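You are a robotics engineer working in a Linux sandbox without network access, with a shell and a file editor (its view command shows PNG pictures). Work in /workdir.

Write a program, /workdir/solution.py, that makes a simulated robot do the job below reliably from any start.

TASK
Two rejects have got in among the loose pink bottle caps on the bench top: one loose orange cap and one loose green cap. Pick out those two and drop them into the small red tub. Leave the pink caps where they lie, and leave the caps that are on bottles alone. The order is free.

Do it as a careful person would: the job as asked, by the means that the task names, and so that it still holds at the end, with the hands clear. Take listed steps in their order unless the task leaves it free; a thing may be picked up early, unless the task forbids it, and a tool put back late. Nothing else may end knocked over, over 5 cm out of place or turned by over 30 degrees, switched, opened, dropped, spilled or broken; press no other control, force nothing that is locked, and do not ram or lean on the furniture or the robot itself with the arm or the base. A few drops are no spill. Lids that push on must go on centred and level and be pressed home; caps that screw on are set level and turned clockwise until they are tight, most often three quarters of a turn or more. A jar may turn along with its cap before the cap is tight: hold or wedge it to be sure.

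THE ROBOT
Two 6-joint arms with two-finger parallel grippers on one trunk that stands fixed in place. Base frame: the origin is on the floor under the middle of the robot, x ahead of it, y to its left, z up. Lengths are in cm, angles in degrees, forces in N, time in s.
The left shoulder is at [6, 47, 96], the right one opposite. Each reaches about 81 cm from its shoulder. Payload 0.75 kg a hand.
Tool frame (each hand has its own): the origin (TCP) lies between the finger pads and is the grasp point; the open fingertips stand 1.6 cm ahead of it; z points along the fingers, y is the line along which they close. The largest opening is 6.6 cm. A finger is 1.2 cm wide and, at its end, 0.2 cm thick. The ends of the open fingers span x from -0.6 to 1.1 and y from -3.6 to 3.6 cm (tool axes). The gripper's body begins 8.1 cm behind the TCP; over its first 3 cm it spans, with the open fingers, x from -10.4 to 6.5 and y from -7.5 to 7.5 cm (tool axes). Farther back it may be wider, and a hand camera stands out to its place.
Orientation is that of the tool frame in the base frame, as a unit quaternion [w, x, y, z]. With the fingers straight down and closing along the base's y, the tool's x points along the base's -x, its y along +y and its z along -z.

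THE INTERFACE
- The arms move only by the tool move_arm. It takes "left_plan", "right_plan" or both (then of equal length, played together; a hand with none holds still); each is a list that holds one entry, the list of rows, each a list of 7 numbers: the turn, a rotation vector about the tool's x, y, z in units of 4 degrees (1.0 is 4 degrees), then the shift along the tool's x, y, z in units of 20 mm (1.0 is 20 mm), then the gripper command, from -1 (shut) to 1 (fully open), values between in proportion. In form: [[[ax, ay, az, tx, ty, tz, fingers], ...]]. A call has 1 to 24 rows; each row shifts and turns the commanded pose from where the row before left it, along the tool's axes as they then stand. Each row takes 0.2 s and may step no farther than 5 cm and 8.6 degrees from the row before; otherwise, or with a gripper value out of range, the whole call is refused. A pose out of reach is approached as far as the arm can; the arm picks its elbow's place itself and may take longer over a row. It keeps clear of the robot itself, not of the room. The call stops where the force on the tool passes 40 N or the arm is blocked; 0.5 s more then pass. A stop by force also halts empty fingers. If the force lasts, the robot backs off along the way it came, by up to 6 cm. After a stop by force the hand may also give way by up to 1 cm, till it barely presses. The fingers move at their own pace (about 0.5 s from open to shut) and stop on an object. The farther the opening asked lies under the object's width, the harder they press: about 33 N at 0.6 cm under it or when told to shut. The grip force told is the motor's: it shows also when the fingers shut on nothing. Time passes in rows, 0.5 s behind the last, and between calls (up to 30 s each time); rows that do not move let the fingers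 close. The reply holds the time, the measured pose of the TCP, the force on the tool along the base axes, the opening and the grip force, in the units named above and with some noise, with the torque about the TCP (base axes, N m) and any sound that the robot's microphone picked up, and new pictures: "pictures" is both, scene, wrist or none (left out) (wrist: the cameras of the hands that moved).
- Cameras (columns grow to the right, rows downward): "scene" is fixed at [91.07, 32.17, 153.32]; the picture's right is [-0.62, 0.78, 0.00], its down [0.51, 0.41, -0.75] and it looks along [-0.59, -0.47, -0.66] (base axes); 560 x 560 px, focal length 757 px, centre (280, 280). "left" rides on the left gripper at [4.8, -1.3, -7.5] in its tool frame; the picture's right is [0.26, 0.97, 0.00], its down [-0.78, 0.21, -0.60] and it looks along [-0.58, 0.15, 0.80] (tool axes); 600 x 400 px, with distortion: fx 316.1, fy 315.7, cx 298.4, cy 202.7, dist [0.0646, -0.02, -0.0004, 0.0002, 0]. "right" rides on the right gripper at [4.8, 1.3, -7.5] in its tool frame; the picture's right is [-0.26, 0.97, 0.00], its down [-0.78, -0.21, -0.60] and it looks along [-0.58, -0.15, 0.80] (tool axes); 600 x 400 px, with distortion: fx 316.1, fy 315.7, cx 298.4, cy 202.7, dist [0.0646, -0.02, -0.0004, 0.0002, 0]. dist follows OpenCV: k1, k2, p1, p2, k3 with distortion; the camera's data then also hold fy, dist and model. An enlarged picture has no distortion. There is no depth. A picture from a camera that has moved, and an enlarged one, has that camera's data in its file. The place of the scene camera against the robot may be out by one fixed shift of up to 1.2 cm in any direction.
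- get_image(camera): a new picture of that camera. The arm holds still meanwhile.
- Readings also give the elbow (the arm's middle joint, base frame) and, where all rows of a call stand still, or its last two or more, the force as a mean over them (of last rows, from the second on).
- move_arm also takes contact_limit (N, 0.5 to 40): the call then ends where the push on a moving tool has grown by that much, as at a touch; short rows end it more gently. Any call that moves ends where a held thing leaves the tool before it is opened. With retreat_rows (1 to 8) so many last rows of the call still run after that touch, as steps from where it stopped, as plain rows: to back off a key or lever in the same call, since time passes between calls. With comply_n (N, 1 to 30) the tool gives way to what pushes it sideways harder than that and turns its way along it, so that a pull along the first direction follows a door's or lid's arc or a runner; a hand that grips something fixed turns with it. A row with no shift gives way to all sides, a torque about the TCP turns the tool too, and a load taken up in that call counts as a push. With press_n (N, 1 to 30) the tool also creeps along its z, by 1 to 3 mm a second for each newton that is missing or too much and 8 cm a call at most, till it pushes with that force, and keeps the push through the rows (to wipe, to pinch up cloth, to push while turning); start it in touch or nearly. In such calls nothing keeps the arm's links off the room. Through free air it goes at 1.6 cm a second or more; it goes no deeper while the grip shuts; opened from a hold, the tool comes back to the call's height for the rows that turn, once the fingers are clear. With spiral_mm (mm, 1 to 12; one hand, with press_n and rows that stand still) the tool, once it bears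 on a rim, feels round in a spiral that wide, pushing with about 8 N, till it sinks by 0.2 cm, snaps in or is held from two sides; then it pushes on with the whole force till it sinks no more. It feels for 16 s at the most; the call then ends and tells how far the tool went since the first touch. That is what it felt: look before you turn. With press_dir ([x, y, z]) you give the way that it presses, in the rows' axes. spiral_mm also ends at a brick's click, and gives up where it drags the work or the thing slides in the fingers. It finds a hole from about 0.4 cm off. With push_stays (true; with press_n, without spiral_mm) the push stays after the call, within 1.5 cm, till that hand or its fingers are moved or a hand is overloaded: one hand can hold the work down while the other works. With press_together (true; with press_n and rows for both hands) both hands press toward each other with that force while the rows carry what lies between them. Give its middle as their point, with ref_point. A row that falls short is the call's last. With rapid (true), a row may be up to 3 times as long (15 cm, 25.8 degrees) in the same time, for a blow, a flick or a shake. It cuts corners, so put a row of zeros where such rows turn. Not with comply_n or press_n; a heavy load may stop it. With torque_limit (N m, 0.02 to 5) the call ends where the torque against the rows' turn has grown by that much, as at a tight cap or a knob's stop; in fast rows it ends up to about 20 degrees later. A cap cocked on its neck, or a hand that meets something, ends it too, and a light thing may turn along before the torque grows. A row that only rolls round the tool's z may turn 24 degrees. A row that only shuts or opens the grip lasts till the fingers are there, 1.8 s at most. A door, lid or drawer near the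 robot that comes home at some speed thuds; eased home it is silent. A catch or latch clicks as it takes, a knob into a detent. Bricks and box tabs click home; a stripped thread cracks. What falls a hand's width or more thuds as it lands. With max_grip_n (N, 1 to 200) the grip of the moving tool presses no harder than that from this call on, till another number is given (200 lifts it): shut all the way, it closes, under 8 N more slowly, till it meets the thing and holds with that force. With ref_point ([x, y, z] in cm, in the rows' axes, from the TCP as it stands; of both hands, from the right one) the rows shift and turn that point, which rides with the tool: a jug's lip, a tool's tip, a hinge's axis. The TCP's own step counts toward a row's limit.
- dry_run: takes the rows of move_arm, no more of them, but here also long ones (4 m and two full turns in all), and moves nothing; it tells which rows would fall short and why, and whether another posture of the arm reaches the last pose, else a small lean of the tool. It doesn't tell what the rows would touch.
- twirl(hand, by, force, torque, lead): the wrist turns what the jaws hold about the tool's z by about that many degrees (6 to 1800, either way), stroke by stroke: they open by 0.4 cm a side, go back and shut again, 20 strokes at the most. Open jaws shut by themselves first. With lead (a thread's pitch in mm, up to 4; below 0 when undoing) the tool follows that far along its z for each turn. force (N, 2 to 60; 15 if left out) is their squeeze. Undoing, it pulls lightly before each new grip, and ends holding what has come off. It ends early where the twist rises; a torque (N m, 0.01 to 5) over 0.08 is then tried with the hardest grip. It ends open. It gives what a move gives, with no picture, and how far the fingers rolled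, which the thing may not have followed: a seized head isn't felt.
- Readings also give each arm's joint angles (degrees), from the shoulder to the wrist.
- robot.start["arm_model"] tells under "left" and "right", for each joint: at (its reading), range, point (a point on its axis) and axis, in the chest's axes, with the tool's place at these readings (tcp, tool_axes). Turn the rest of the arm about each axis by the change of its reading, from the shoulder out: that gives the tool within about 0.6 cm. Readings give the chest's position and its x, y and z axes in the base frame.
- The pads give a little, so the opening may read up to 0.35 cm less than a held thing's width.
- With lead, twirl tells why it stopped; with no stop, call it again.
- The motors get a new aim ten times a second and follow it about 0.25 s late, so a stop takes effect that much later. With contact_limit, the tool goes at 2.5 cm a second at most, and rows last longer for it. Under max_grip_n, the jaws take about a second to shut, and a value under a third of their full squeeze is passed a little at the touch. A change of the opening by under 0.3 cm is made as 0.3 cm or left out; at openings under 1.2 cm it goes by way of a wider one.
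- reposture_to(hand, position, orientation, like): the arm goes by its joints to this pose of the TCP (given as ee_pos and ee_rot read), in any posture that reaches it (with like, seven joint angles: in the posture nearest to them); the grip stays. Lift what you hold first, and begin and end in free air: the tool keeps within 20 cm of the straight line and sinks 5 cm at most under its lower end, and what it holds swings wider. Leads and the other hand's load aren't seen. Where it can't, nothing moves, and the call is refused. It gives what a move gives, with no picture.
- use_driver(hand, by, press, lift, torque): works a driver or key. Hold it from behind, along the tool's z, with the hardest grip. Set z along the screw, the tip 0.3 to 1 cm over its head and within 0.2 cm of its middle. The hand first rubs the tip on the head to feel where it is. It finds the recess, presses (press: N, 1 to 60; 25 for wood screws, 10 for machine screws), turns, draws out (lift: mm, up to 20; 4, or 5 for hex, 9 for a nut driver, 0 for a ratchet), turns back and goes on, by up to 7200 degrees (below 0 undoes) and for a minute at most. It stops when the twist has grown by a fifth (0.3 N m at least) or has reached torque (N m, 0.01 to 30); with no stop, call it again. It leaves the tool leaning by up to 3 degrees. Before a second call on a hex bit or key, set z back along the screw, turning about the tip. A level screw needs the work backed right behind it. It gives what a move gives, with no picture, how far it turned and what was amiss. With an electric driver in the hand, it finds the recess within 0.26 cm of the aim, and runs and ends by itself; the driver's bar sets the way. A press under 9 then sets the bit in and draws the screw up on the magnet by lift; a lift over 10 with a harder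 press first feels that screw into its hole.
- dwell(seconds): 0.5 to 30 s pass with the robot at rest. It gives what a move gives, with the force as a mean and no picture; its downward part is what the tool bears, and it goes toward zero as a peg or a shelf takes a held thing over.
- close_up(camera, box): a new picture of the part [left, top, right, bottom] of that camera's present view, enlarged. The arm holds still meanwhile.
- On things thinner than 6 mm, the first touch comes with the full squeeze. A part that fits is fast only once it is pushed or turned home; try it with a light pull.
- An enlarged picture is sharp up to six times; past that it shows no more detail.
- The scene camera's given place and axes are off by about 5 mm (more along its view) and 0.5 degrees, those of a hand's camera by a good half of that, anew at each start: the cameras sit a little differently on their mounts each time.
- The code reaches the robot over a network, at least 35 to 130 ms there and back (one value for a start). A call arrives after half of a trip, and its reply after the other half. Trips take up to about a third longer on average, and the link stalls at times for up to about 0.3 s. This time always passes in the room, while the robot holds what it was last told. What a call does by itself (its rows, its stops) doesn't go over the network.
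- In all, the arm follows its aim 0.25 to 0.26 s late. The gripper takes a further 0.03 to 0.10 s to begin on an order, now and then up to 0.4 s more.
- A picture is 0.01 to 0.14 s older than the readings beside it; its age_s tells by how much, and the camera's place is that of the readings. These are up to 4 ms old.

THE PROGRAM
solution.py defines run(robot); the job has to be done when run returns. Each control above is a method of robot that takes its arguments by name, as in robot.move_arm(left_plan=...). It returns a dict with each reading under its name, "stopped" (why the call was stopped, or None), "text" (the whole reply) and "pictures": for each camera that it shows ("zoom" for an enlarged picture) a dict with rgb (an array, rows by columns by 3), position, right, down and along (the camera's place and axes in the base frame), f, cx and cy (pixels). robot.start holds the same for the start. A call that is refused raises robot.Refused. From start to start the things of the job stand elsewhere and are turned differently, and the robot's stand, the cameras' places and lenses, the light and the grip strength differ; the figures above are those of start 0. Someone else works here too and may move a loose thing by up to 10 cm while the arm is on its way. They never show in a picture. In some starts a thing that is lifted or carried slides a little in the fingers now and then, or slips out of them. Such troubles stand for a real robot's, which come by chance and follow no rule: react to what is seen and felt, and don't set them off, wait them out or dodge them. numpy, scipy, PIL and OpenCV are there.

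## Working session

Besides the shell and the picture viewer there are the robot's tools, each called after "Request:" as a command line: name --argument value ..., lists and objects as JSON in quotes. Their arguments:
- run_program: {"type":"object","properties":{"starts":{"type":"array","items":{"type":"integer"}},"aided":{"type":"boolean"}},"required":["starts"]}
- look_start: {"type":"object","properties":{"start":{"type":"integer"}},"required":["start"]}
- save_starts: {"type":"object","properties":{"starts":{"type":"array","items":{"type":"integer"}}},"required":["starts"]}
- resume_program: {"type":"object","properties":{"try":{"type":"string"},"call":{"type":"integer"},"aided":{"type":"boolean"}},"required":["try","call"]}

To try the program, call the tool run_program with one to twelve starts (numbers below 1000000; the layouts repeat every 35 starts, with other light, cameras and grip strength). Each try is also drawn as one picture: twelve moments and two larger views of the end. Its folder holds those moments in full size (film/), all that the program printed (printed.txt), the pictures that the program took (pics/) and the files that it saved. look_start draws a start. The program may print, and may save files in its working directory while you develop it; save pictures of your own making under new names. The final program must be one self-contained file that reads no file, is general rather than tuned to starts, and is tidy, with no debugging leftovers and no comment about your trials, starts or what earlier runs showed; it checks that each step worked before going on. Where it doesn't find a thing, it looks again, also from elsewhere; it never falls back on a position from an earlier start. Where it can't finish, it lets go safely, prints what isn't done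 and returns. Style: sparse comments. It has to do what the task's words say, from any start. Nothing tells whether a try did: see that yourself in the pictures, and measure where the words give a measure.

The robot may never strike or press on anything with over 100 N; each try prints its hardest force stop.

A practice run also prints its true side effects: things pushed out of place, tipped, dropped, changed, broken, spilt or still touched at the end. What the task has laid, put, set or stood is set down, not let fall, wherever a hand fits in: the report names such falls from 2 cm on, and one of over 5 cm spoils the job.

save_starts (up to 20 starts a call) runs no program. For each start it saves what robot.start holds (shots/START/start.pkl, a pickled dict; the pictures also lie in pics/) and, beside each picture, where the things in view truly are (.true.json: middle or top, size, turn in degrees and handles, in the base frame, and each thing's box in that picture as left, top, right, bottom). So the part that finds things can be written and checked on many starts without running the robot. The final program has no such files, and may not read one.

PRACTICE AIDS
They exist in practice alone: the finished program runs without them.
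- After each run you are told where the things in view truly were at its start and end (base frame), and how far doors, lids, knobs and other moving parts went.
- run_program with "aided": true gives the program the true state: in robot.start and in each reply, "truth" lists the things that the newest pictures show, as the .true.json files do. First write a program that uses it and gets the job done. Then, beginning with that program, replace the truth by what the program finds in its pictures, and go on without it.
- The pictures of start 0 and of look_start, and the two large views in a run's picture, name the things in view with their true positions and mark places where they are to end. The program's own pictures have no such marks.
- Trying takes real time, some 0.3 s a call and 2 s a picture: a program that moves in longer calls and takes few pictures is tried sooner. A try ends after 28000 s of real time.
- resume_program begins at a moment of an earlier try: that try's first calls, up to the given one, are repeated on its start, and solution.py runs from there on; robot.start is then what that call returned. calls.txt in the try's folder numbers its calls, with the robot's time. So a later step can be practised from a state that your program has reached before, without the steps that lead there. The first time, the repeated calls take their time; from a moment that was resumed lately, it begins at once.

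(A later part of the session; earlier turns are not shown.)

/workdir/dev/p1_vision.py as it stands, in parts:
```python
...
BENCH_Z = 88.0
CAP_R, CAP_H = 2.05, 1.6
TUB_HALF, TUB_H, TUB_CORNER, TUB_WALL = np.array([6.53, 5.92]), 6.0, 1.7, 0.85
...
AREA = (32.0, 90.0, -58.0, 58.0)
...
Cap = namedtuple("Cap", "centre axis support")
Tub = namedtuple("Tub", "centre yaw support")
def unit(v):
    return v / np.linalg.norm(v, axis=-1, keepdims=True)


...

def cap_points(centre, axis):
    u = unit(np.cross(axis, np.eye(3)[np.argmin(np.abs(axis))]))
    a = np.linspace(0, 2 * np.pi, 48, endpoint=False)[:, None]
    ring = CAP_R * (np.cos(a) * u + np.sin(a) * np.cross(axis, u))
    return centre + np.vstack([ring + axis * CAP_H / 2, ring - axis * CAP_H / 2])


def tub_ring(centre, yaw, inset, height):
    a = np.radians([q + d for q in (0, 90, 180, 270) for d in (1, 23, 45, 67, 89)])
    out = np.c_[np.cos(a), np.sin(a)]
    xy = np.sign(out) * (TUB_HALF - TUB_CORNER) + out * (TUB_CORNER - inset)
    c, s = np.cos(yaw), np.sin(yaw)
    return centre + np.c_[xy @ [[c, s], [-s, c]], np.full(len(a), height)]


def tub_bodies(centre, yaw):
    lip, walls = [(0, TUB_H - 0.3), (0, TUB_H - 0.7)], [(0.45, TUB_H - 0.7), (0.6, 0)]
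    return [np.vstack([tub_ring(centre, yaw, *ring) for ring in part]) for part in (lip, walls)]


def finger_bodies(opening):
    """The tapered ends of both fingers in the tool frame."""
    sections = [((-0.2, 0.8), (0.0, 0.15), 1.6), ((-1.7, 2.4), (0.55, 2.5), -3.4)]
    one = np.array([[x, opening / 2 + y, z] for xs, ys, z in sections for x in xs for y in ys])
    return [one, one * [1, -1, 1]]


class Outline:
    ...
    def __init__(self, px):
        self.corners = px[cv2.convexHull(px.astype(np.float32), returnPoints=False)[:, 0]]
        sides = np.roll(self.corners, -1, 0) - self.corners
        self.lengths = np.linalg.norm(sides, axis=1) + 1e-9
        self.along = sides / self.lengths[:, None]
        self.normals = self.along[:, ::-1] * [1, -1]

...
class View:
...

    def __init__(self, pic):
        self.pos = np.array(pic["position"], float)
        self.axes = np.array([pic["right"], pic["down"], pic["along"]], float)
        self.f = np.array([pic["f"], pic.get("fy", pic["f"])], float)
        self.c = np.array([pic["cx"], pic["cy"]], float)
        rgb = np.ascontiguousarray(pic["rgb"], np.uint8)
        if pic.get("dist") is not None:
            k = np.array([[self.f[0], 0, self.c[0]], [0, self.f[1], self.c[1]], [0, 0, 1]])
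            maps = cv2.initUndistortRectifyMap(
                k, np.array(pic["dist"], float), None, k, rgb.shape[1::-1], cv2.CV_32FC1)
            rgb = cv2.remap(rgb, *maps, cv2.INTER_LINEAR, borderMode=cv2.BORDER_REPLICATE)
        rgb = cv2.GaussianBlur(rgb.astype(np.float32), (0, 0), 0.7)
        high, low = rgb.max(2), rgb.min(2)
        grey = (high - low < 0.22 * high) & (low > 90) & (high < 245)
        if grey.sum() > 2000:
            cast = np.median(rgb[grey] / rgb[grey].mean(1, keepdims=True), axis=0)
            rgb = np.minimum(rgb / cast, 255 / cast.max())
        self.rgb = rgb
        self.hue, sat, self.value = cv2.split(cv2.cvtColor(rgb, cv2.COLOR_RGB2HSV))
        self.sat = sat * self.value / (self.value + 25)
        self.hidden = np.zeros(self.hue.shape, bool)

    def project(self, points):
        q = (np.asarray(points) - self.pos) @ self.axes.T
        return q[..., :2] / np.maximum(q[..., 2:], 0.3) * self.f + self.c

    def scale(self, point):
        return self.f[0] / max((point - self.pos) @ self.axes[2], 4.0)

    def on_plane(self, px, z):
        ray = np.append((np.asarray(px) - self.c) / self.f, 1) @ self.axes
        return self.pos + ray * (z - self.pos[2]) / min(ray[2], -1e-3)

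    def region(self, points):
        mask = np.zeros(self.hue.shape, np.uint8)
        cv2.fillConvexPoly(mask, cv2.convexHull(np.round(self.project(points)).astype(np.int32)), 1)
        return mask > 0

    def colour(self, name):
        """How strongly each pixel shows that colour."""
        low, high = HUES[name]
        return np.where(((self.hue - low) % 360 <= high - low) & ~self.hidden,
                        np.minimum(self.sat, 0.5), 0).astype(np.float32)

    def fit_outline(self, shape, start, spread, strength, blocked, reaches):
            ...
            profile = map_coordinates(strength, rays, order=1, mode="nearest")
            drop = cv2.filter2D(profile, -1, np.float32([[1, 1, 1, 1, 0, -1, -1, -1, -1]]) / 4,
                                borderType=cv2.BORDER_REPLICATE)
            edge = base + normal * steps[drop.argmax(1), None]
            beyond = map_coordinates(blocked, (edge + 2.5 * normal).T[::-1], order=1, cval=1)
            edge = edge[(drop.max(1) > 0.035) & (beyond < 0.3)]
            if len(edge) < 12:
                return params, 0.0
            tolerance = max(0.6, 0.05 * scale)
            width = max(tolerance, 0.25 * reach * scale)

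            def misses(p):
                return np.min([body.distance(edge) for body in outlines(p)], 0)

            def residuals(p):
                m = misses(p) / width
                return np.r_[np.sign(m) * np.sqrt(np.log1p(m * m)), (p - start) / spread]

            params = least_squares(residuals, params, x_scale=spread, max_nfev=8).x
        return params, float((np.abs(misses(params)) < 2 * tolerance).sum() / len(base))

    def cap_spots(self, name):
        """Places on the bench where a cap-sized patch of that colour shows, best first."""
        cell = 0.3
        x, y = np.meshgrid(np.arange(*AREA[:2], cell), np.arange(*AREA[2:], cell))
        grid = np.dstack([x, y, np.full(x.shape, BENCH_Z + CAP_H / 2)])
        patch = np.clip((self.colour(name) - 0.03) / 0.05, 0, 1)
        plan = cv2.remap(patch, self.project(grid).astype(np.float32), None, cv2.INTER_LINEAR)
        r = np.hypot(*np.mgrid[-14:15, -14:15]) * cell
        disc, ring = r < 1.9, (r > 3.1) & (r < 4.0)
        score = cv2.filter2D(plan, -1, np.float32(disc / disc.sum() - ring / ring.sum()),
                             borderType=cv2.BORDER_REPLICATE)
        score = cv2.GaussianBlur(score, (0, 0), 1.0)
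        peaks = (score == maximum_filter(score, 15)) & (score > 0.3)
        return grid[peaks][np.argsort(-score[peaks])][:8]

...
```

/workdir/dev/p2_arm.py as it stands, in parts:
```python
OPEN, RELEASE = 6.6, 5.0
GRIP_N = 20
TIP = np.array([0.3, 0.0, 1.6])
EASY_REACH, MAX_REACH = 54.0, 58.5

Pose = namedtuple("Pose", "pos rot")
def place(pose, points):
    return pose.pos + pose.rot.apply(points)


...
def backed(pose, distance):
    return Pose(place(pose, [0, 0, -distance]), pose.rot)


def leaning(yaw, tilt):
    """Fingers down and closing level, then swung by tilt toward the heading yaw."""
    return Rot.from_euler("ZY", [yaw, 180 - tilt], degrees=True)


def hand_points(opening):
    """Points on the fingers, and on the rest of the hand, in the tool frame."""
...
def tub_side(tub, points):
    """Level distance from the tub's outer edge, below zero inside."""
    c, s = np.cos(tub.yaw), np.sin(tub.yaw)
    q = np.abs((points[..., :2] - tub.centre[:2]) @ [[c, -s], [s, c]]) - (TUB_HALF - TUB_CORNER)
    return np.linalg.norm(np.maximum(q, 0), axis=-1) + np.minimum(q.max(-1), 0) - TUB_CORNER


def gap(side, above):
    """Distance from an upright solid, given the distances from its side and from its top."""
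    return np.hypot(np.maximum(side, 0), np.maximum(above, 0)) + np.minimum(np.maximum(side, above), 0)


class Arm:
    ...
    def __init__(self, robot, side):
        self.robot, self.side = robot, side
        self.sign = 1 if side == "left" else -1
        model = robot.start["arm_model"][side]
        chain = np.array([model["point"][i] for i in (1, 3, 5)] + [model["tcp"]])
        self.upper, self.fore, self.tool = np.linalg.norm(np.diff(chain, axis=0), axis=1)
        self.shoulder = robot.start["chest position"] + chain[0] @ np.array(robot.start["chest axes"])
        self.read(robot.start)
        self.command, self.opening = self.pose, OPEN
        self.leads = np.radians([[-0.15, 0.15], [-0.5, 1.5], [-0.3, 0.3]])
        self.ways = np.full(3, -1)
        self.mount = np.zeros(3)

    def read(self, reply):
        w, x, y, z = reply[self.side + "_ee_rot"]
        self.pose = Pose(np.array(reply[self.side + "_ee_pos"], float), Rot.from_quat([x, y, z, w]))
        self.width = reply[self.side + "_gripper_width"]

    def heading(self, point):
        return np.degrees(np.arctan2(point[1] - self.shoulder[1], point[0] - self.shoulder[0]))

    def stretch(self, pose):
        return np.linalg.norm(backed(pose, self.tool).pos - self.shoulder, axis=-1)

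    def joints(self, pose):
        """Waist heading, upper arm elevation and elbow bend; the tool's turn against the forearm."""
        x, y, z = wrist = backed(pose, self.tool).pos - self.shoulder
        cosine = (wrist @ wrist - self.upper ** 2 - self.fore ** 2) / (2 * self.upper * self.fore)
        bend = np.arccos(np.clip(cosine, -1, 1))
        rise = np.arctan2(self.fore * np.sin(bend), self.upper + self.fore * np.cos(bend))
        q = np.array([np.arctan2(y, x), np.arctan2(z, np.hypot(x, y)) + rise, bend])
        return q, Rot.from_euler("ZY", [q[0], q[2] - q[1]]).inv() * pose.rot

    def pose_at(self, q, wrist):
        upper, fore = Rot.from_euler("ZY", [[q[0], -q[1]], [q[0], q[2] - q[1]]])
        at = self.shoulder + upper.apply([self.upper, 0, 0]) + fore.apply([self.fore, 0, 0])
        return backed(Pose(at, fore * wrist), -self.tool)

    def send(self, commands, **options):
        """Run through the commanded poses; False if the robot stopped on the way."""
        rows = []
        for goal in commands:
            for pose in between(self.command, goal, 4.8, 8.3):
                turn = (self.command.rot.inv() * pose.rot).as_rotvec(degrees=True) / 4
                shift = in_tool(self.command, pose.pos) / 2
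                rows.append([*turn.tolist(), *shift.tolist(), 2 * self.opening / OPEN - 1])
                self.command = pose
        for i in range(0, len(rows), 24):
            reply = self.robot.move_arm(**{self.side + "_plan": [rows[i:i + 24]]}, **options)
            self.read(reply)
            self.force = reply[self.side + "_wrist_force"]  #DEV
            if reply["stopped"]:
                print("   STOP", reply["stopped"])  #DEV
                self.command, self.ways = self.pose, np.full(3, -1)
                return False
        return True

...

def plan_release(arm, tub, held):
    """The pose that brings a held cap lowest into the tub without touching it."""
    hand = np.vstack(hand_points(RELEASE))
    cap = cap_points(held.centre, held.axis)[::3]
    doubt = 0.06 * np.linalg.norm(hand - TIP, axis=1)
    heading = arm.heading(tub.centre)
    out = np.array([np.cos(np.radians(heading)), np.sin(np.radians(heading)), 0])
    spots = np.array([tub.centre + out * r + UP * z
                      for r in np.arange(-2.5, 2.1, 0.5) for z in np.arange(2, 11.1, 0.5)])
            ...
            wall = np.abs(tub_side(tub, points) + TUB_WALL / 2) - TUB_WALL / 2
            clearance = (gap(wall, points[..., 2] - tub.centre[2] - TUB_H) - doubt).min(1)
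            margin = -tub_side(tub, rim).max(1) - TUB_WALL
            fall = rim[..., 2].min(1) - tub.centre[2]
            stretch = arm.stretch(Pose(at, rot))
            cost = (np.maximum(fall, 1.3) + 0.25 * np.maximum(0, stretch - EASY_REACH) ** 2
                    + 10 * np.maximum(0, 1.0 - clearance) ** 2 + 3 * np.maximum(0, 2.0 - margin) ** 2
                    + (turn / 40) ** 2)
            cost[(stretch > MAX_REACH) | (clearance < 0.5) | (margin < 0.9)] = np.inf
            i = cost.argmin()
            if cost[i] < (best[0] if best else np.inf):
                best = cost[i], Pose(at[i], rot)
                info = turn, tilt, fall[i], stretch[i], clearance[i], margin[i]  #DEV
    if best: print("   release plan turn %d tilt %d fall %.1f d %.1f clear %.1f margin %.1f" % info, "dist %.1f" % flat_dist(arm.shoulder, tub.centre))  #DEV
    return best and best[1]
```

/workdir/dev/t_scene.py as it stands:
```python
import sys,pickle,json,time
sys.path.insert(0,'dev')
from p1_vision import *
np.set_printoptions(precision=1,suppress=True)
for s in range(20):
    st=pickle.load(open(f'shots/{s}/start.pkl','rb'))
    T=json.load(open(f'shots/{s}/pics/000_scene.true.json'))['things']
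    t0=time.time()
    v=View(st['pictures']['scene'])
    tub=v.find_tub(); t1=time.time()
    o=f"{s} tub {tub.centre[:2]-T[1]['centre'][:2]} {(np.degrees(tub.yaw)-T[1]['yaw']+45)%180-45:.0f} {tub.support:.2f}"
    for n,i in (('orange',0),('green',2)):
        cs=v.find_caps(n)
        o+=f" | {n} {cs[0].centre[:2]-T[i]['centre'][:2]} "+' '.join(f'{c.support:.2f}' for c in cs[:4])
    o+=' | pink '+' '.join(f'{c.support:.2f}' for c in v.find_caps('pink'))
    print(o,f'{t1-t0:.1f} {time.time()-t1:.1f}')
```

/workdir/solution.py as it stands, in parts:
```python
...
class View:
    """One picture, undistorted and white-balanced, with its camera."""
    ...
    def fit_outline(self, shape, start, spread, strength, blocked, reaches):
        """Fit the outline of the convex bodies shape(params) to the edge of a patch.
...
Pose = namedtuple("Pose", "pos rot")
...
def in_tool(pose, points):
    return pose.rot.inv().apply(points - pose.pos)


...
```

View /workdir/dev/a.png

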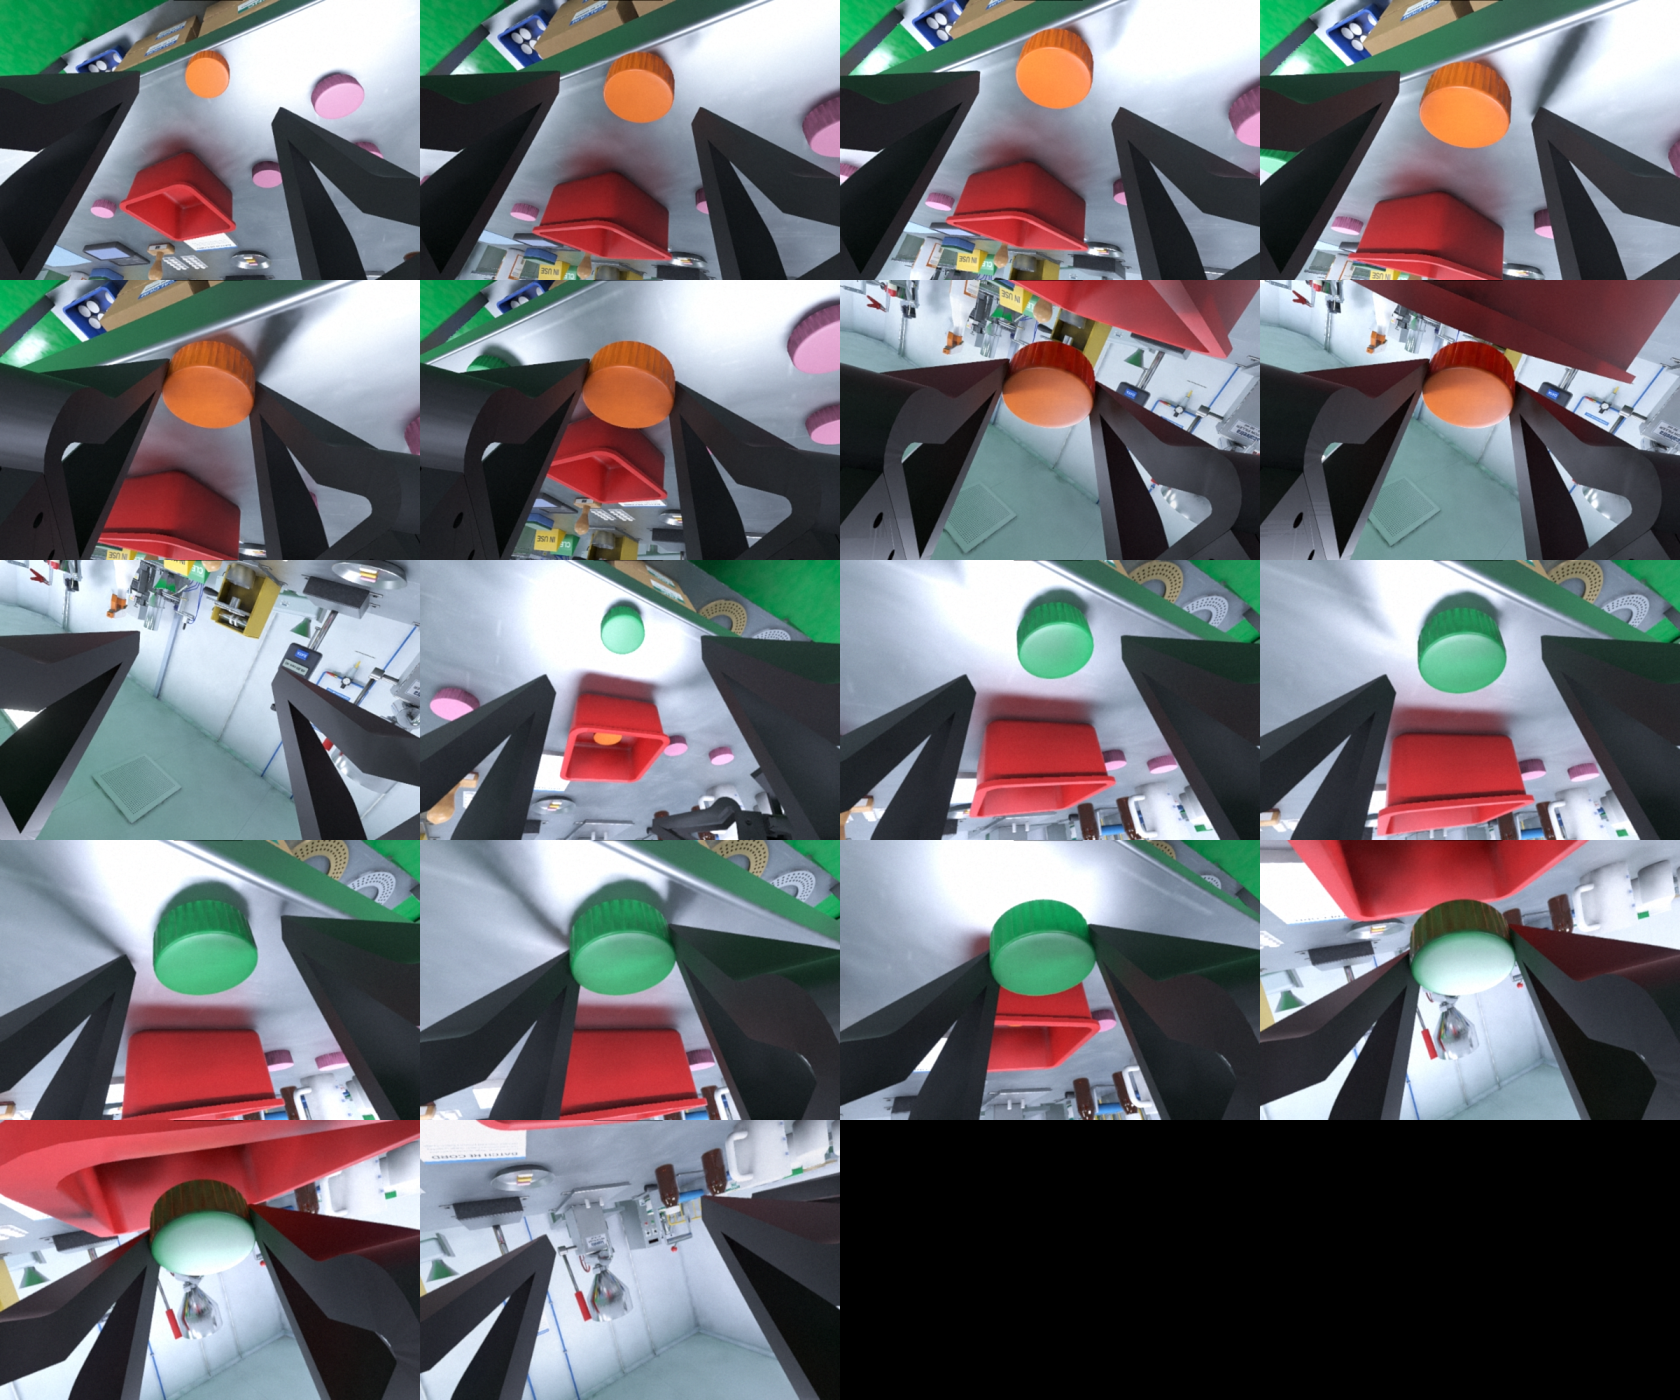

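View /workdir/runs/004_start0/film.png

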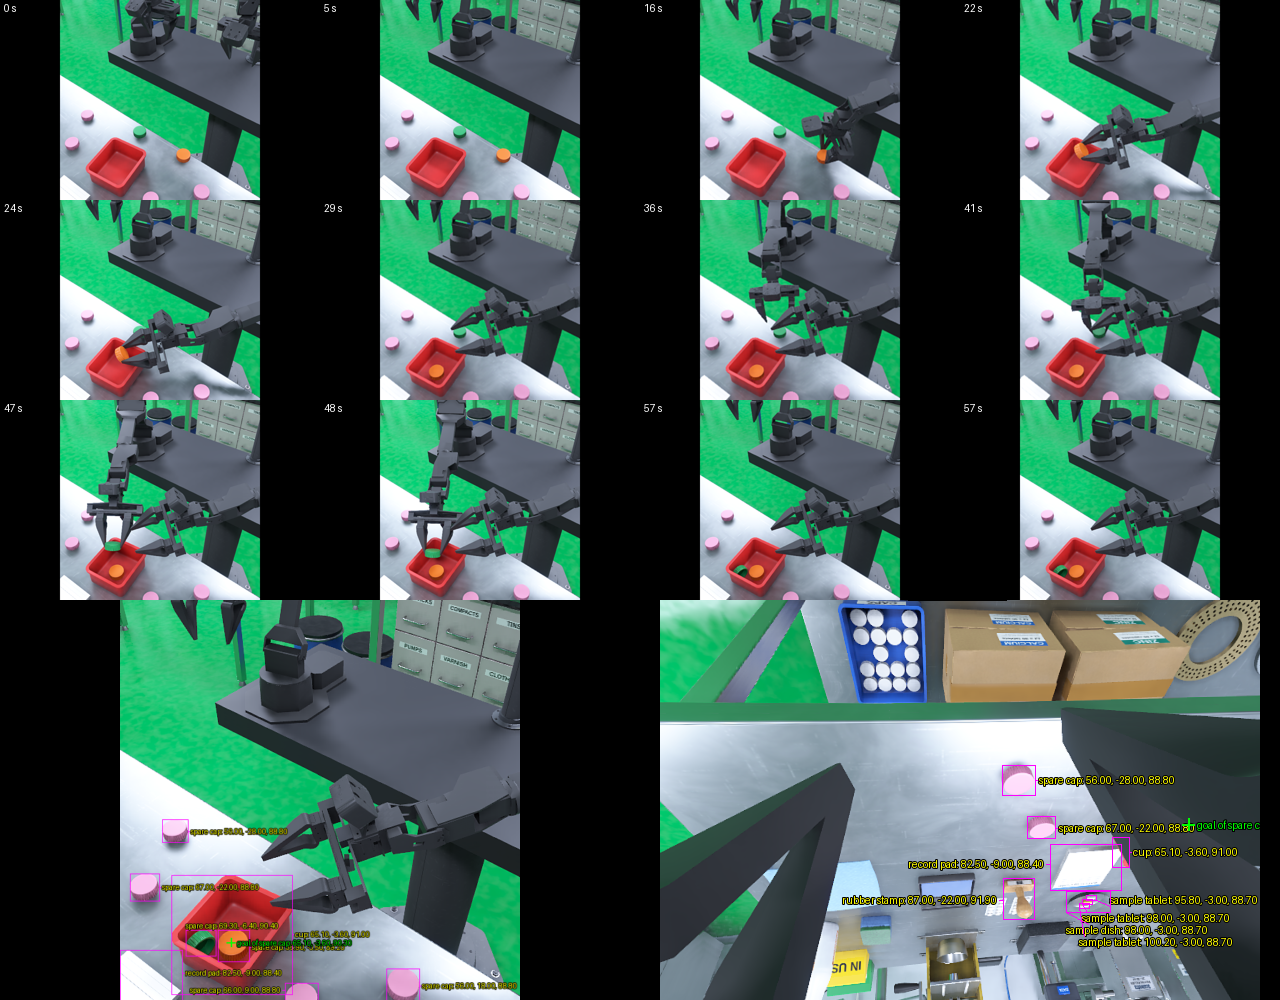

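```bash
cd /workdir; cat > dev/t_fing2.py <<'E'
import sys,pickle,json,time
sys.path.insert(0,'.')
import solution as S
from solution import *
np.set_printoptions(precision=2,suppress=True)
D=[]
for s in range(20):
  for h in ('left','right'):
    st=pickle.load(open(f'shots/{s}/start.pkl','rb'))
    v=View(st['pictures'][h]); q=st[h+'_ee_rot']; P=Pose(np.array(st[h+'_ee_pos']),Rot.from_quat([*q[1:],q[0]]))
    v.pos=in_tool(P,v.pos); v.axes=P.rot.inv().apply(v.axes); D.append(v)
def model(m):
    sec=[((m[0],m[1]),(0,m[2]),1.6),((m[3],m[4]),(m[5],m[6]),-3.4)]
    one=np.array([[x,3.3+y,z] for xs,ys,z in sec for x in xs for y in ys]); return [one,one*[1,-1,1]]
m=np.array([-.2,.8,.15,-1.7,2.4,.55,2.5])
for it in range(4):
    R=[];Su=[]
    for v in D:
        dark=np.clip(1-v.value/255,.45,.75).astype(np.float32)
        t,su0=v.fit_outline(lambda p:[b+p for b in model(m)],np.zeros(3),[.3]*3,dark,v.value<70,(.9,.5,.25,.15))
        p,su=v.fit_outline(lambda p:[b+p[:3] for b in model(p[3:])],np.r_[t,m],[.3]*3+[.03,.03,.03,.2,.2,.1,.1],dark,v.value<70,(.25,.15,.1))
        R.append(p);Su.append((su0,su))
    R=np.array(R); m=np.median(R[:,3:],0); print(m,'t mean',R[:,:3].mean(0),'std',R.std(0),np.mean(Su,0),np.min(Su,0))
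print(R[::2,:3].mean(0),R[1::2,:3].mean(0))
E
python3 dev/t_fing2.py; grep -n "" runs/004_start0/calls.txt | sed -n 22,30p
cat > /tmp/probe.py <<'E'
def run(robot):
    print(robot.start['text'])
E
cp solution.py dev/sol_v0.py; cp /tmp/probe.py solution.py
```

```text
[-0.2   0.82  0.16 -1.96  1.81  0.49  2.48] t mean [ 0.22  0.03 -0.12] std [0.25 0.17 0.34 0.01 0.01 0.   0.06 0.07 0.02 0.06] [0.37 0.56] [0.31 0.42]
[-0.19  0.82  0.16 -1.98  1.78  0.5   2.48] t mean [ 0.23  0.03 -0.07] std [0.25 0.17 0.35 0.01 0.01 0.   0.06 0.03 0.02 0.07] [0.56 0.57] [0.45 0.49]
[-0.19  0.81  0.16 -2.01  1.78  0.51  2.49] t mean [ 0.23  0.03 -0.06] std [0.25 0.17 0.35 0.01 0.01 0.   0.05 0.03 0.02 0.07] [0.57 0.57] [0.48 0.48]
[-0.19  0.81  0.16 -2.02  1.77  0.51  2.49] t mean [ 0.23  0.03 -0.06] std [0.25 0.17 0.35 0.01 0.01 0.   0.05 0.03 0.02 0.07] [0.56 0.57] [0.48 0.48]
[0.19 0.03 0.1 ] [ 0.26  0.02 -0.22]
22:22 24.9 s move_arm
23:23 26.7 s move_arm
24:24 28.0 s move_arm
25:25 28.1 s get_image
26:26 29.4 s move_arm
27:27 29.4 s get_image
28:28 33.6 s move_arm
29:29 33.7 s get_image
30:30 36.3 s move_arm
```

Request:
resume_program --try "004_start0" --call 26 --aided true

```text
start 0: the program ran to its end; ended at 29 s after 0 calls; force stops 0; side effects: none; picture: runs/005_start0/film.png
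truly, at the start (base frame, cm): spare cap middle [49.2, 7.4, 88.8], turned 94.0 degrees; cup middle [65.1, -3.6, 91.0], turned -170.0 degrees; spare cap middle [50.4, -8.9, 88.8], turned -137.0 degrees; spare cap middle [56.0, -28.0, 88.8], turned -90.0 degrees; spare cap middle [56.0, 18.0, 88.8], turned -90.0 degrees; spare cap middle [67.0, -22.0, 88.8], turned -90.0 degrees
truly, at the end (base frame, cm): spare cap middle [65.8, -3.6, 89.2], turned 99.0 degrees; cup middle [65.1, -3.6, 91.0], turned -170.0 degrees; spare cap middle [50.4, -8.9, 88.8], turned -137.0 degrees; spare cap middle [66.0, 9.0, 88.8], turned -90.0 degrees; spare cap middle [56.0, 18.0, 88.8], turned -90.0 degrees; spare cap middle [66.0, 20.0, 88.8], turned -90.0 degrees; spare cap middle [67.0, -22.0, 88.8], turned -90.0 degrees; record pad middle [82.5, -9.0, 88.4], turned -87.0 degrees; spare cap middle [56.0, -28.0, 88.8], turned -90.0 degrees; rubber stamp middle [87.0, -22.0, 91.9], turned -90.0 degrees; sample tablet middle [95.8, -3.0, 88.7], turned -90.0 degrees; syrup jug middle [81.0, 32.9, 93.5], turned 90.0 degrees; sample tablet middle [98.0, -3.0, 88.7], turned -90.0 degrees; sample dish middle [98.0, -3.0, 88.7], turned -90.0 degrees; sample tablet middle [100.2, -3.0, 88.7], turned -90.0 degrees
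t: 29.4
left_ee_pos: [60.49, 0.96, 103.16]
left_ee_rot: [0.574, 0.264, 0.744, -0.216]
left_wrist_force: [21.3, -13.7, -2.6]
left_moment: [-0.16, -0.3, 0.03]
left_gripper_width: 6.59
left_grip_force: 0.0
left_joint angles: [40.3, 37.7, 0.0, 67.7, 7.1, -1.0, -6.0]
left_elbow: [23.61, 32.1, 116.11]
left hand out of reach, approached as far as the arm can: row 3 (row 3: the arm can't take that pose from this posture; short by 3.0 cm and 4.0 degrees)
right_ee_pos: [32.68, -40.21, 112.25]
right_ee_rot: [0.091, -0.128, 0.987, 0.017]
right_wrist_force: [10.3, 4.5, 8.9]
right_moment: [-0.16, 0.41, -0.04]
right_gripper_width: 6.59
right_grip_force: 0.1
right_joint angles: [13.8, -21.7, 0.0, 100.5, 0.7, 90.7, -0.9]
right_elbow: [0.59, -48.32, 126.11]
left joints allow a turn about the tool's z of: [220.0, -310.0]
chest position: [-0.01, -0.0, 96.01]
chest axes: [[1.0, 0.0, 0.0], [0.0, 1.0, 0.0], [0.0, 0.0, 1.0]]
```

```bash
cd /workdir; python3 - <<'E'
s=open('dev/p1_vision.py').read()
s=s.replace("sections = [((-0.2, 0.8), (0.0, 0.15), 1.6), ((-1.7, 2.4), (0.55, 2.5), -3.4)]","sections = [((0.04, 1.04), (0.0, 0.16), 1.6), ((-1.8, 2.0), (0.5, 2.5), -3.4)]")
s=s.replace('''        return params, float((np.abs(misses(params)) < 2 * tolerance).sum() / len(base))''',
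'''        in_view = max((beyond < 0.3).sum(), 0.65 * len(base))
        return params, float((np.abs(misses(params)) < 2 * tolerance).sum() / in_view)''')
s=s.replace("tolerance = max(0.6, 0.05 * scale)","tolerance = 0.4 + 0.045 * scale")
a=s.index('    def cap_spots')
s=s[:a]+'''    def cap_spots(self, name, least):
        """Places on the bench where a cap-sized patch of that colour shows, best first."""
        cell = 0.3
        x, y = np.meshgrid(np.arange(*AREA[:2], cell), np.arange(*AREA[2:], cell))
        grid = np.dstack([x, y, np.full(x.shape, BENCH_Z + CAP_H / 2)])
        patch = np.clip((self.colour(name) - 0.03) / 0.05, 0, 1)
        plan = cv2.remap(patch, self.project(grid).astype(np.float32), None, cv2.INTER_LINEAR)
        r = np.hypot(*np.mgrid[-14:15, -14:15]) * cell
        disc, ring = r < 1.9, (r > 3.1) & (r < 4.0)
        score = cv2.filter2D(plan, -1, np.float32(disc / disc.sum() - ring / ring.sum()),
                             borderType=cv2.BORDER_REPLICATE)
        score = cv2.GaussianBlur(score, (0, 0), 1.0)
        peaks = (score == maximum_filter(score, 15)) & (score > least)
        return grid[peaks][np.argsort(-score[peaks])][:8]

    def fit_cap(self, name, centre, axis=UP, lift=2.0, swing=0.05):
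        """Refine a guess at a cap; lift (cm) and swing (rad) say how unsure its height and axis are."""
        def points(p):
            return cap_points(p[:3], unit(axis + p[3:] @ crosswise(axis)))

        strength, blocked = self.colour(name), self.colour("red") > 0.35
        p, support = self.fit_outline(lambda p: [points(p)], [*centre, 0, 0], [3, 3, lift, swing, swing],
                                      strength, blocked, (1.0, 0.6, 0.3, 0.2))
        inside = self.region(points(p)) & ~self.hidden & ~blocked & ~self.glare
        fill = (strength[inside] > 0.04).sum() / max(inside.sum(), 1)
        return Cap(p[:3], unit(axis + p[3:] @ crosswise(axis)), support * min(1.0, fill / 0.8))

    def find_caps(self, name, least=0.3):
        caps = [self.fit_cap(name, spot, lift=self.lift) for spot in self.cap_spots(name, least)]
        return sorted((cap for cap in caps if on_bench(cap)), key=lambda cap: -cap.support)

    def find_tub(self):
        red = np.maximum(self.colour("red") - 0.2, 0)
        patches = cv2.morphologyEx((red > 0.2).astype(np.uint8), cv2.MORPH_OPEN, np.ones((3, 3)))
        _, _, stats, middles = cv2.connectedComponentsWithStats(patches)
        best = Tub(None, 0.0, 0.4)
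        for i in 1 + np.argsort(-stats[1:, cv2.CC_STAT_AREA])[:3]:
            x, y, _ = spot = self.on_plane(middles[i], BENCH_Z + TUB_H / 2)
            size = stats[i, cv2.CC_STAT_AREA] / self.scale(spot) ** 2
            if size > 30 and AREA[0] < x < AREA[1] and AREA[2] < y < AREA[3]:
                for yaw in np.arange(6) * np.pi / 6:
                    best = max(best, self.fit_tub([x, y, BENCH_Z], yaw), key=lambda tub: tub.support)
        return None if best.centre is None else best

    def fit_tub(self, centre, yaw, reaches=(3.0, 1.5, 1.0, 0.5, 0.3)):
        red = np.maximum(self.colour("red") - 0.2, 0)
        robot = (self.value < 95) & (self.sat < 0.2)
        p, support = self.fit_outline(lambda p: tub_bodies(p[:3], p[3]), [*centre, yaw],
                                      [6, 6, self.lift, 2], red, robot, reaches)
        return Tub(p[:3], p[3], support)

    def shows_inside(self, tub, name):
        low, high = HUES_IN_TUB[name]
        mouth = self.region(tub_ring(tub.centre, tub.yaw, TUB_WALL, TUB_H - 0.3)) & ~self.hidden
        patch = mouth & (self.hue > low) & (self.hue < high) & (self.sat > 0.15) & (self.value > 45)
        print("   inside", name, "%.1f" % (patch.sum() / self.scale(tub.centre) ** 2))  #DEV
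        return patch.sum() / self.scale(tub.centre) ** 2 > 1.0
'''
s=s.replace('''    def __init__(self, pic):
''','''    def __init__(self, pic, lift=0.02):
        self.lift = lift
''')
s=s.replace('''        self.rgb = rgb
''','''        self.rgb = rgb  #DEV
        self.glare = low > 225
''')
s=s.replace('''def cap_points(centre, axis):
    u = unit(np.cross(axis, np.eye(3)[np.argmin(np.abs(axis))]))
    a = np.linspace(0, 2 * np.pi, 48, endpoint=False)[:, None]
    ring = CAP_R * (np.cos(a) * u + np.sin(a) * np.cross(axis, u))
    return centre + np.vstack([ring + axis * CAP_H / 2, ring - axis * CAP_H / 2])
''','''def crosswise(axis):
    first = unit(np.cross(axis, np.eye(3)[np.argmin(np.abs(axis))]))
    return np.array([first, np.cross(axis, first)])


def cap_points(centre, axis):
    a = np.linspace(0, 2 * np.pi, 48, endpoint=False)
    ring = CAP_R * np.c_[np.cos(a), np.sin(a)] @ crosswise(axis)
    return centre + np.vstack([ring + axis * CAP_H / 2, ring - axis * CAP_H / 2])


def foot(cap):
    """The point under the cap's middle at the height on which it rests."""
    return np.append(cap.centre[:2], cap_points(cap.centre, cap.axis)[:, 2].min())


def on_bench(cap):
    return abs(foot(cap)[2] - BENCH_Z) < 4.5
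''')
s=s.replace('''UP = np''','''HUES_IN_TUB = {"orange": (11, 48), "green": (60, 178)}
UP = np''')
open('dev/p1_vision.py','w').write(s)

s=open('dev/p2_arm.py').read()
s=s.replace("TIP = np.array([0.3, 0.0, 1.6])\nEASY_REACH, MAX_REACH = 54.0, 58.5\n",'''TIP = np.array([0.54, 0.0, 1.6])
EASY_REACH, MAX_REACH, MIN_WRIST_BEND = 54.0, 58.0, 12.0
SLACK = np.radians([[0.1, 0.5], [1.5, 3.8], [0.4, 1.6]])
''')
s=s.replace("[[-0.15, 0.15], [-0.5, 1.5], [-0.3, 0.3]])\n        self.ways = np.full(3, -1)","[[-0.12, 0.12], [-0.5, 2.1], [-0.4, 0.6]])")
a=s.index('    def joints('); b=s.index('    def pose_at')
s=s[:a]+'''    def joints(self, pose):
        """Waist heading, upper arm elevation and elbow bend."""
        x, y, z = (backed(pose, self.tool).pos - self.shoulder).T
        cosine = (x * x + y * y + z * z - self.upper ** 2 - self.fore ** 2) / (2 * self.upper * self.fore)
        bend = np.arccos(np.clip(cosine, -1, 1))
        rise = np.arctan2(self.fore * np.sin(bend), self.upper + self.fore * np.cos(bend))
        return np.array([np.arctan2(y, x), np.arctan2(z, np.hypot(x, y)) + rise, bend])

    def wrist(self, pose):
        """The tool's turn against the forearm."""
        q = self.joints(pose)
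        return Rot.from_euler("ZY", np.array([q[0], q[2] - q[1]]).T).inv() * pose.rot

    def can_take(self, pose):
        straight = self.wrist(pose).apply([0, 0, 1])[..., 0]
        return (self.stretch(pose) <= MAX_REACH) & (straight < np.cos(np.radians(MIN_WRIST_BEND)))

'''+s[b:]
a=s.index('    def send(')
s=s[:a]+'''    def load(self, q):
        """Factors on the leads: raising the shoulder takes more the farther out the hand is."""
        reach = self.upper * np.cos(q[1]) + self.fore * np.cos(q[1] - q[2])
        return np.array([[1, 1], [1, max(reach, 15) / 50], [1, 1]])

    def resync(self):
        lead = (self.leads * self.load(self.joints(self.pose))).mean(1)
        self.command = self.pose_at(self.joints(self.pose) + lead, self.wrist(self.pose))

    def send(self, commands, **options):
        """Run through the commanded poses; False if the arm stopped or fell short."""
        rows = []
        for goal in commands:
            for pose in between(self.command, goal, 4.8, 8.3):
                turn = (self.command.rot.inv() * pose.rot).as_rotvec(degrees=True) / 4
                shift = in_tool(self.command, pose.pos) / 2
                rows.append([*turn.tolist(), *shift.tolist(), 2 * self.opening / OPEN - 1])
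                self.command = pose
        for i in range(0, len(rows), 24):
            reply = self.robot.move_arm(**{self.side + "_plan": [rows[i:i + 24]]}, **options)
            self.read(reply)
            self.force = reply[self.side + "_wrist_force"]  #DEV
            extra = [l for l in reply["text"].split("\\n") if not l.startswith(("t:", "left_", "right_", "chest", "left joints", "right joints"))]  #DEV
            if extra: print("   NOTE", reply["t"], extra)  #DEV
            if reply["stopped"] or "out of reach" in reply["text"]:
                self.resync()
                return False
        if np.linalg.norm(self.pose.pos - self.command.pos) > 7:
            self.resync()
            return False
        return True

    def glide(self, goal, step):
        path = [self.pose] + between(self.pose, goal, step, 6.0)
        path[-1:] = between(path[-2], path[-1], step / 2.5, 2.4)
        angles = [self.joints(pose) for pose in path]
        lead = self.joints(self.command) - angles[0]
        wrist_lead = self.wrist(self.pose).inv() * self.wrist(self.command)
        commands, ways, mark, turned = [], np.full(3, -1), angles[0].copy(), angles[0].copy()
        for pose, now, then in zip(path, angles, angles[1:] + angles[-1:]):
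            for j in range(3):
                if abs(then[j] - mark[j]) > np.radians(0.08):
                    way = int(then[j] > mark[j])
                    if way != ways[j]:
                        ways[j], turned[j] = way, mark[j]
                    mark[j], lead[j] = then[j], (self.leads * self.load(now))[j, way]
            commands.append(self.pose_at(now + lead, self.wrist(pose) * wrist_lead))
        if not self.send(commands):
            return False

        q = self.joints(self.pose)
        lead = self.joints(self.command) - q
        for j in np.flatnonzero(ways >= 0):
            way, sign = ways[j], 2 * ways[j] - 1
            seen = lead[j] / self.load(q)[j, way]
            slid = sign * (q[j] - turned[j]) > np.radians(0.08 if turned[j] == angles[0][j] else 3.0)
            if step <= 2.5 and (slid or sign * (seen - self.leads[j, way]) > 0):
                slack = np.clip(sign * (seen - self.leads[j, 1 - way]), *SLACK[j])
                self.leads[j, way], self.leads[j, 1 - way] = seen, seen - sign * slack
        print("   move", self.side, goal.pos, "err", self.pose.pos - goal.pos, "ways", ways, "lead", np.degrees(lead), "d %.1f" % self.stretch(self.pose), "F %.0f" % np.linalg.norm(self.force))  #DEV
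        return True

    def move(self, goal, step=2.5, within=2.0, tries=4):
        for _ in range(tries):
            held = self.holding()
            arrived = self.glide(goal, step)
            if held and not self.holding():
                return False
            if arrived and np.linalg.norm(self.pose.pos - goal.pos) < within:
                return True
            step = min(step, 1.5)
        return False

    def grip(self, opening):
        self.opening = opening
        for _ in range(3):
            if self.send([self.command] * 3, max_grip_n=GRIP_N):
                return

    def holding(self):
        return self.opening == 0 and 0.8 < self.width < 2 * CAP_R + 0.6

    def view(self):
        """The hand camera's picture, with the camera's place corrected from where the fingers show."""
        view = View(self.robot.get_image(camera=self.side)["pictures"][self.side], lift=2.0)
        view.pos = view.pos + self.pose.rot.apply(self.mount)
        fingers = finger_bodies(self.width)
        if self.opening == OPEN:
            dark = np.clip(1 - view.value / 255, 0.45, 0.75).astype(np.float32)
            error, support = view.fit_outline(
                lambda p: [place(self.pose, body + p) for body in fingers], np.zeros(3), [0.3] * 3,
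                dark, view.value < 70, (0.9, 0.5, 0.25, 0.15))
            print("   mount", self.mount - error, "%.2f" % support)  #DEV
            if support > 0.55:
                self.mount = self.mount - error
                view.pos = view.pos - self.pose.rot.apply(error)
        for body in fingers:
            view.hidden |= view.region(place(self.pose, body))
        view.hidden = cv2.dilate(view.hidden.astype(np.uint8), np.ones((5, 5))) > 0
        LOG.append((self.side, self.pose.pos, self.pose.rot.as_quat(), self.width, self.mount))  #DEV
        return view


def between(a, b, step, turn):
    """Poses from just after a up to b, no farther apart than step (cm) and turn (degrees)."""
    shift, spin = b.pos - a.pos, (a.rot.inv() * b.rot).as_rotvec()
    count = int(max(np.linalg.norm(shift) / step, np.degrees(np.linalg.norm(spin)) / turn)) + 1
    return [Pose(a.pos + t * shift, a.rot * Rot.from_rotvec(t * spin))
            for t in np.arange(1, count + 1) / count]


Grasp = namedtuple("Grasp", "cost yaw tilt clearance")


def grasp_pose(cap, yaw, tilt):
    """Fingertips on both sides of the cap, just over the bench and level with it."""
    rot = leaning(yaw, tilt)
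    lean = rot.apply([0, 0, 1]) * [1, 1, 0]
    tip = 0.4 * lean + UP * (0.3 + 0.5 * np.linalg.norm(lean) - CAP_H / 2)
    level = Rot.from_rotvec(np.clip(np.cross(UP, cap.axis), -0.12, 0.12))
    return Pose(cap.centre + level.apply(tip - rot.apply(TIP)), level * rot)


def plan_grasp(arm, cap, tub, others):
    """The heading and lean that reach a cap easily and keep the hand clear of its neighbours."""
    fingers, body = hand_points(OPEN)
    sight = np.linspace([4.8, 0, -7.5], [1.5, 0, 0], 6)
    hand = np.vstack([fingers, body, sight])
    swept = np.vstack([hand - [0, 0, back] for back in (0, 2, 4, 7)])
    doubt = np.tile(0.08 * np.linalg.norm(hand - TIP, axis=1), 4)
    bench, best = foot(cap)[2], None
    for turn in range(-120, 121, 10):
        for tilt in range(-15, 51, 5):
            yaw = arm.heading(cap.centre) + turn
            pose = grasp_pose(cap, yaw, tilt)
            floor = place(pose, body)[:, 2].min() - bench - 0.8
            if floor < 0 or not arm.can_take(pose):
                continue
            points = place(pose, swept)
            gaps = [gap(tub_side(tub, points), points[:, 2] - bench - TUB_H)]
            gaps += [gap(np.linalg.norm(points[:, :2] - other[:2], axis=1) - CAP_R,
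                         points[:, 2] - bench - CAP_H) for other in others]
            clearance = min((np.min(gaps, 0) - doubt).min(), floor)
            cost = (6 * max(0, 1.8 - clearance) ** 2 + 0.4 * max(0, arm.stretch(pose) - EASY_REACH) ** 2
                    + (turn / 60) ** 2 + ((tilt - 25) / 25) ** 2)
            if best is None or cost < best.cost:
                best = Grasp(cost, yaw, tilt, clearance)
    return best


'''+s[s.index('def plan_release'):]
s=s.replace("cost[(stretch > MAX_REACH) |","cost[~arm.can_take(Pose(at, rot)) |")
open('dev/p2_arm.py','w').write(s)
E
python3 dev/t_scene.py
```

```text
0 tub [-1.2 -0.7] -1 1.00 | orange [-0.9 -0.6] 1.00 | green [-1.1 -0.5] 0.97 0.41 0.35 0.33 | pink 1.00 1.00 1.00 0.75 0.3 0.6
1 tub [-1.2 -1.5] 0 1.00 | orange [-0.9 -1.3] 1.00 0.71 0.40 0.36 | green [-1.1 -1.5] 1.00 0.39 0.38 0.38 | pink 0.88 0.85 0.74 0.69 0.65 0.3 0.8
2 tub [-0.5  0.2] 0 0.95 | orange [-0.3  0.5] 1.00 0.39 0.25 0.21 | green [-0.1  0.6] 1.00 0.46 0.43 0.43 | pink 1.00 1.00 1.00 1.00 1.00 0.3 0.8
3 tub [-0.9  1.3] -1 0.74 | orange [-1.   1.1] 0.96 0.51 0.44 0.27 | green [-0.7  2. ] 0.57 0.41 0.40 0.38 | pink 1.00 1.00 1.00 0.79 0.79 0.3 1.0
4 tub [1. 0.] -0 0.82 | orange [1. 0.] 1.00 0.40 0.32 0.22 | green [ 1.  -0.2] 1.00 0.42 0.35 0.35 | pink 0.92 0.85 0.82 0.79 0.67 0.3 0.8
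5 tub [0.7 1.4] -0 0.76 | orange [1.2 1.2] 0.96 | green [1.3 1.9] 1.00 0.43 0.38 0.38 | pink 1.00 1.00 1.00 1.00 1.00 0.3 0.7
6 tub [ 1.7 -0.2] -0 1.00 | orange [ 2.  -0.2] 1.00 0.57 0.47 | green [1.8 0. ] 0.76 0.35 0.33 0.32 | pink 1.00 0.96 0.96 0.79 0.76 0.3 0.8
7 tub [0.1 0.2] 0 0.95 | orange [0.2 0.4] 1.00 | green [0.2 0.3] 0.98 0.33 0.31 0.17 | pink 1.00 0.98 0.3 0.5
8 tub [ 0.2 -0.9] 1 0.80 | orange [ 0.5 -1. ] 0.74 0.36 | green [ 0.7 -0.4] 0.88 0.33 0.32 0.26 | pink 0.32 0.20 0.3 0.6
9 tub [0.6 0.6] 0 1.00 | orange [0.8 0.4] 1.00 0.00 | green [0.6 0.6] 1.00 0.38 0.22 0.21 | pink 1.00 1.00 1.00 0.99 0.57 0.3 0.7
10 tub [ 1.2 -0.6] 0 0.88 | orange [ 1.4 -0.8] 1.00 0.27 | green [ 1.1 -0.7] 0.83 0.33 0.29 0.27 | pink 0.97 0.97 0.82 0.44 0.3 0.6
11 tub [-0.7  0.6] 0 1.00 | orange [-0.4  0.7] 1.00 0.64 0.50 | green [-0.7  0.7] 0.82 0.39 0.38 0.35 | pink 1.00 0.89 0.72 0.52 0.47 0.3 0.7
12 tub [0.7 0.2] 0 0.94 | orange [1. 0.] 0.97 | green [1.1 0.3] 1.00 0.40 0.36 0.35 | pink 1.00 1.00 1.00 1.00 0.81 0.3 0.7
13 tub [-0.7 -0.1] -0 1.00 | orange [-0.5 -0.2] 1.00 0.48 0.38 0.32 | green [-0.7 -0.1] 1.00 0.49 0.40 0.34 | pink 0.99 0.97 0.96 0.93 0.85 0.3 1.0
14 tub [-0.2 -0.8] -1 0.97 | orange [-0.1 -0.6] 1.00 0.36 0.35 0.20 | green [-0.1 -0.6] 1.00 0.43 0.38 0.29 | pink 1.00 1.00 1.00 0.98 0.3 0.8
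15 tub [-0.2 -1. ] -0 1.00 | orange [ 0.  -1.2] 1.00 0.40 0.21 0.14 | green [ 0. -1.] 0.85 0.42 0.35 0.31 | pink 1.00 0.95 0.94 0.85 0.3 0.8
16 tub [0.1 0.5] -0 1.00 | orange [0.2 0.3] 1.00 0.34 0.28 0.25 | green [0.  0.5] 1.00 0.35 0.28 0.25 | pink 0.41 0.3 0.6
17 tub [ 1.1 -0.2] 1 0.88 | orange [ 1.3 -0.1] 1.00 | green [ 1.3 -0.1] 1.00 0.35 0.24 0.23 | pink 0.50 0.36 0.3 0.5
18 tub [-1.2  1.3] -0 0.49 | orange [-1.3  1.3] 1.00 0.16 0.12 | green [-1.1  1.1] 1.00 0.36 0.32 0.26 | pink 0.86 0.86 0.24 0.19 0.15 0.3 0.6
19 tub [1.  0.6] -1 0.99 | orange [1.2 0.5] 1.00 | green [1.  1.1] 1.00 0.35 0.31 0.18 | pink 0.97 0.92 0.89 0.86 0.3 0.6
```

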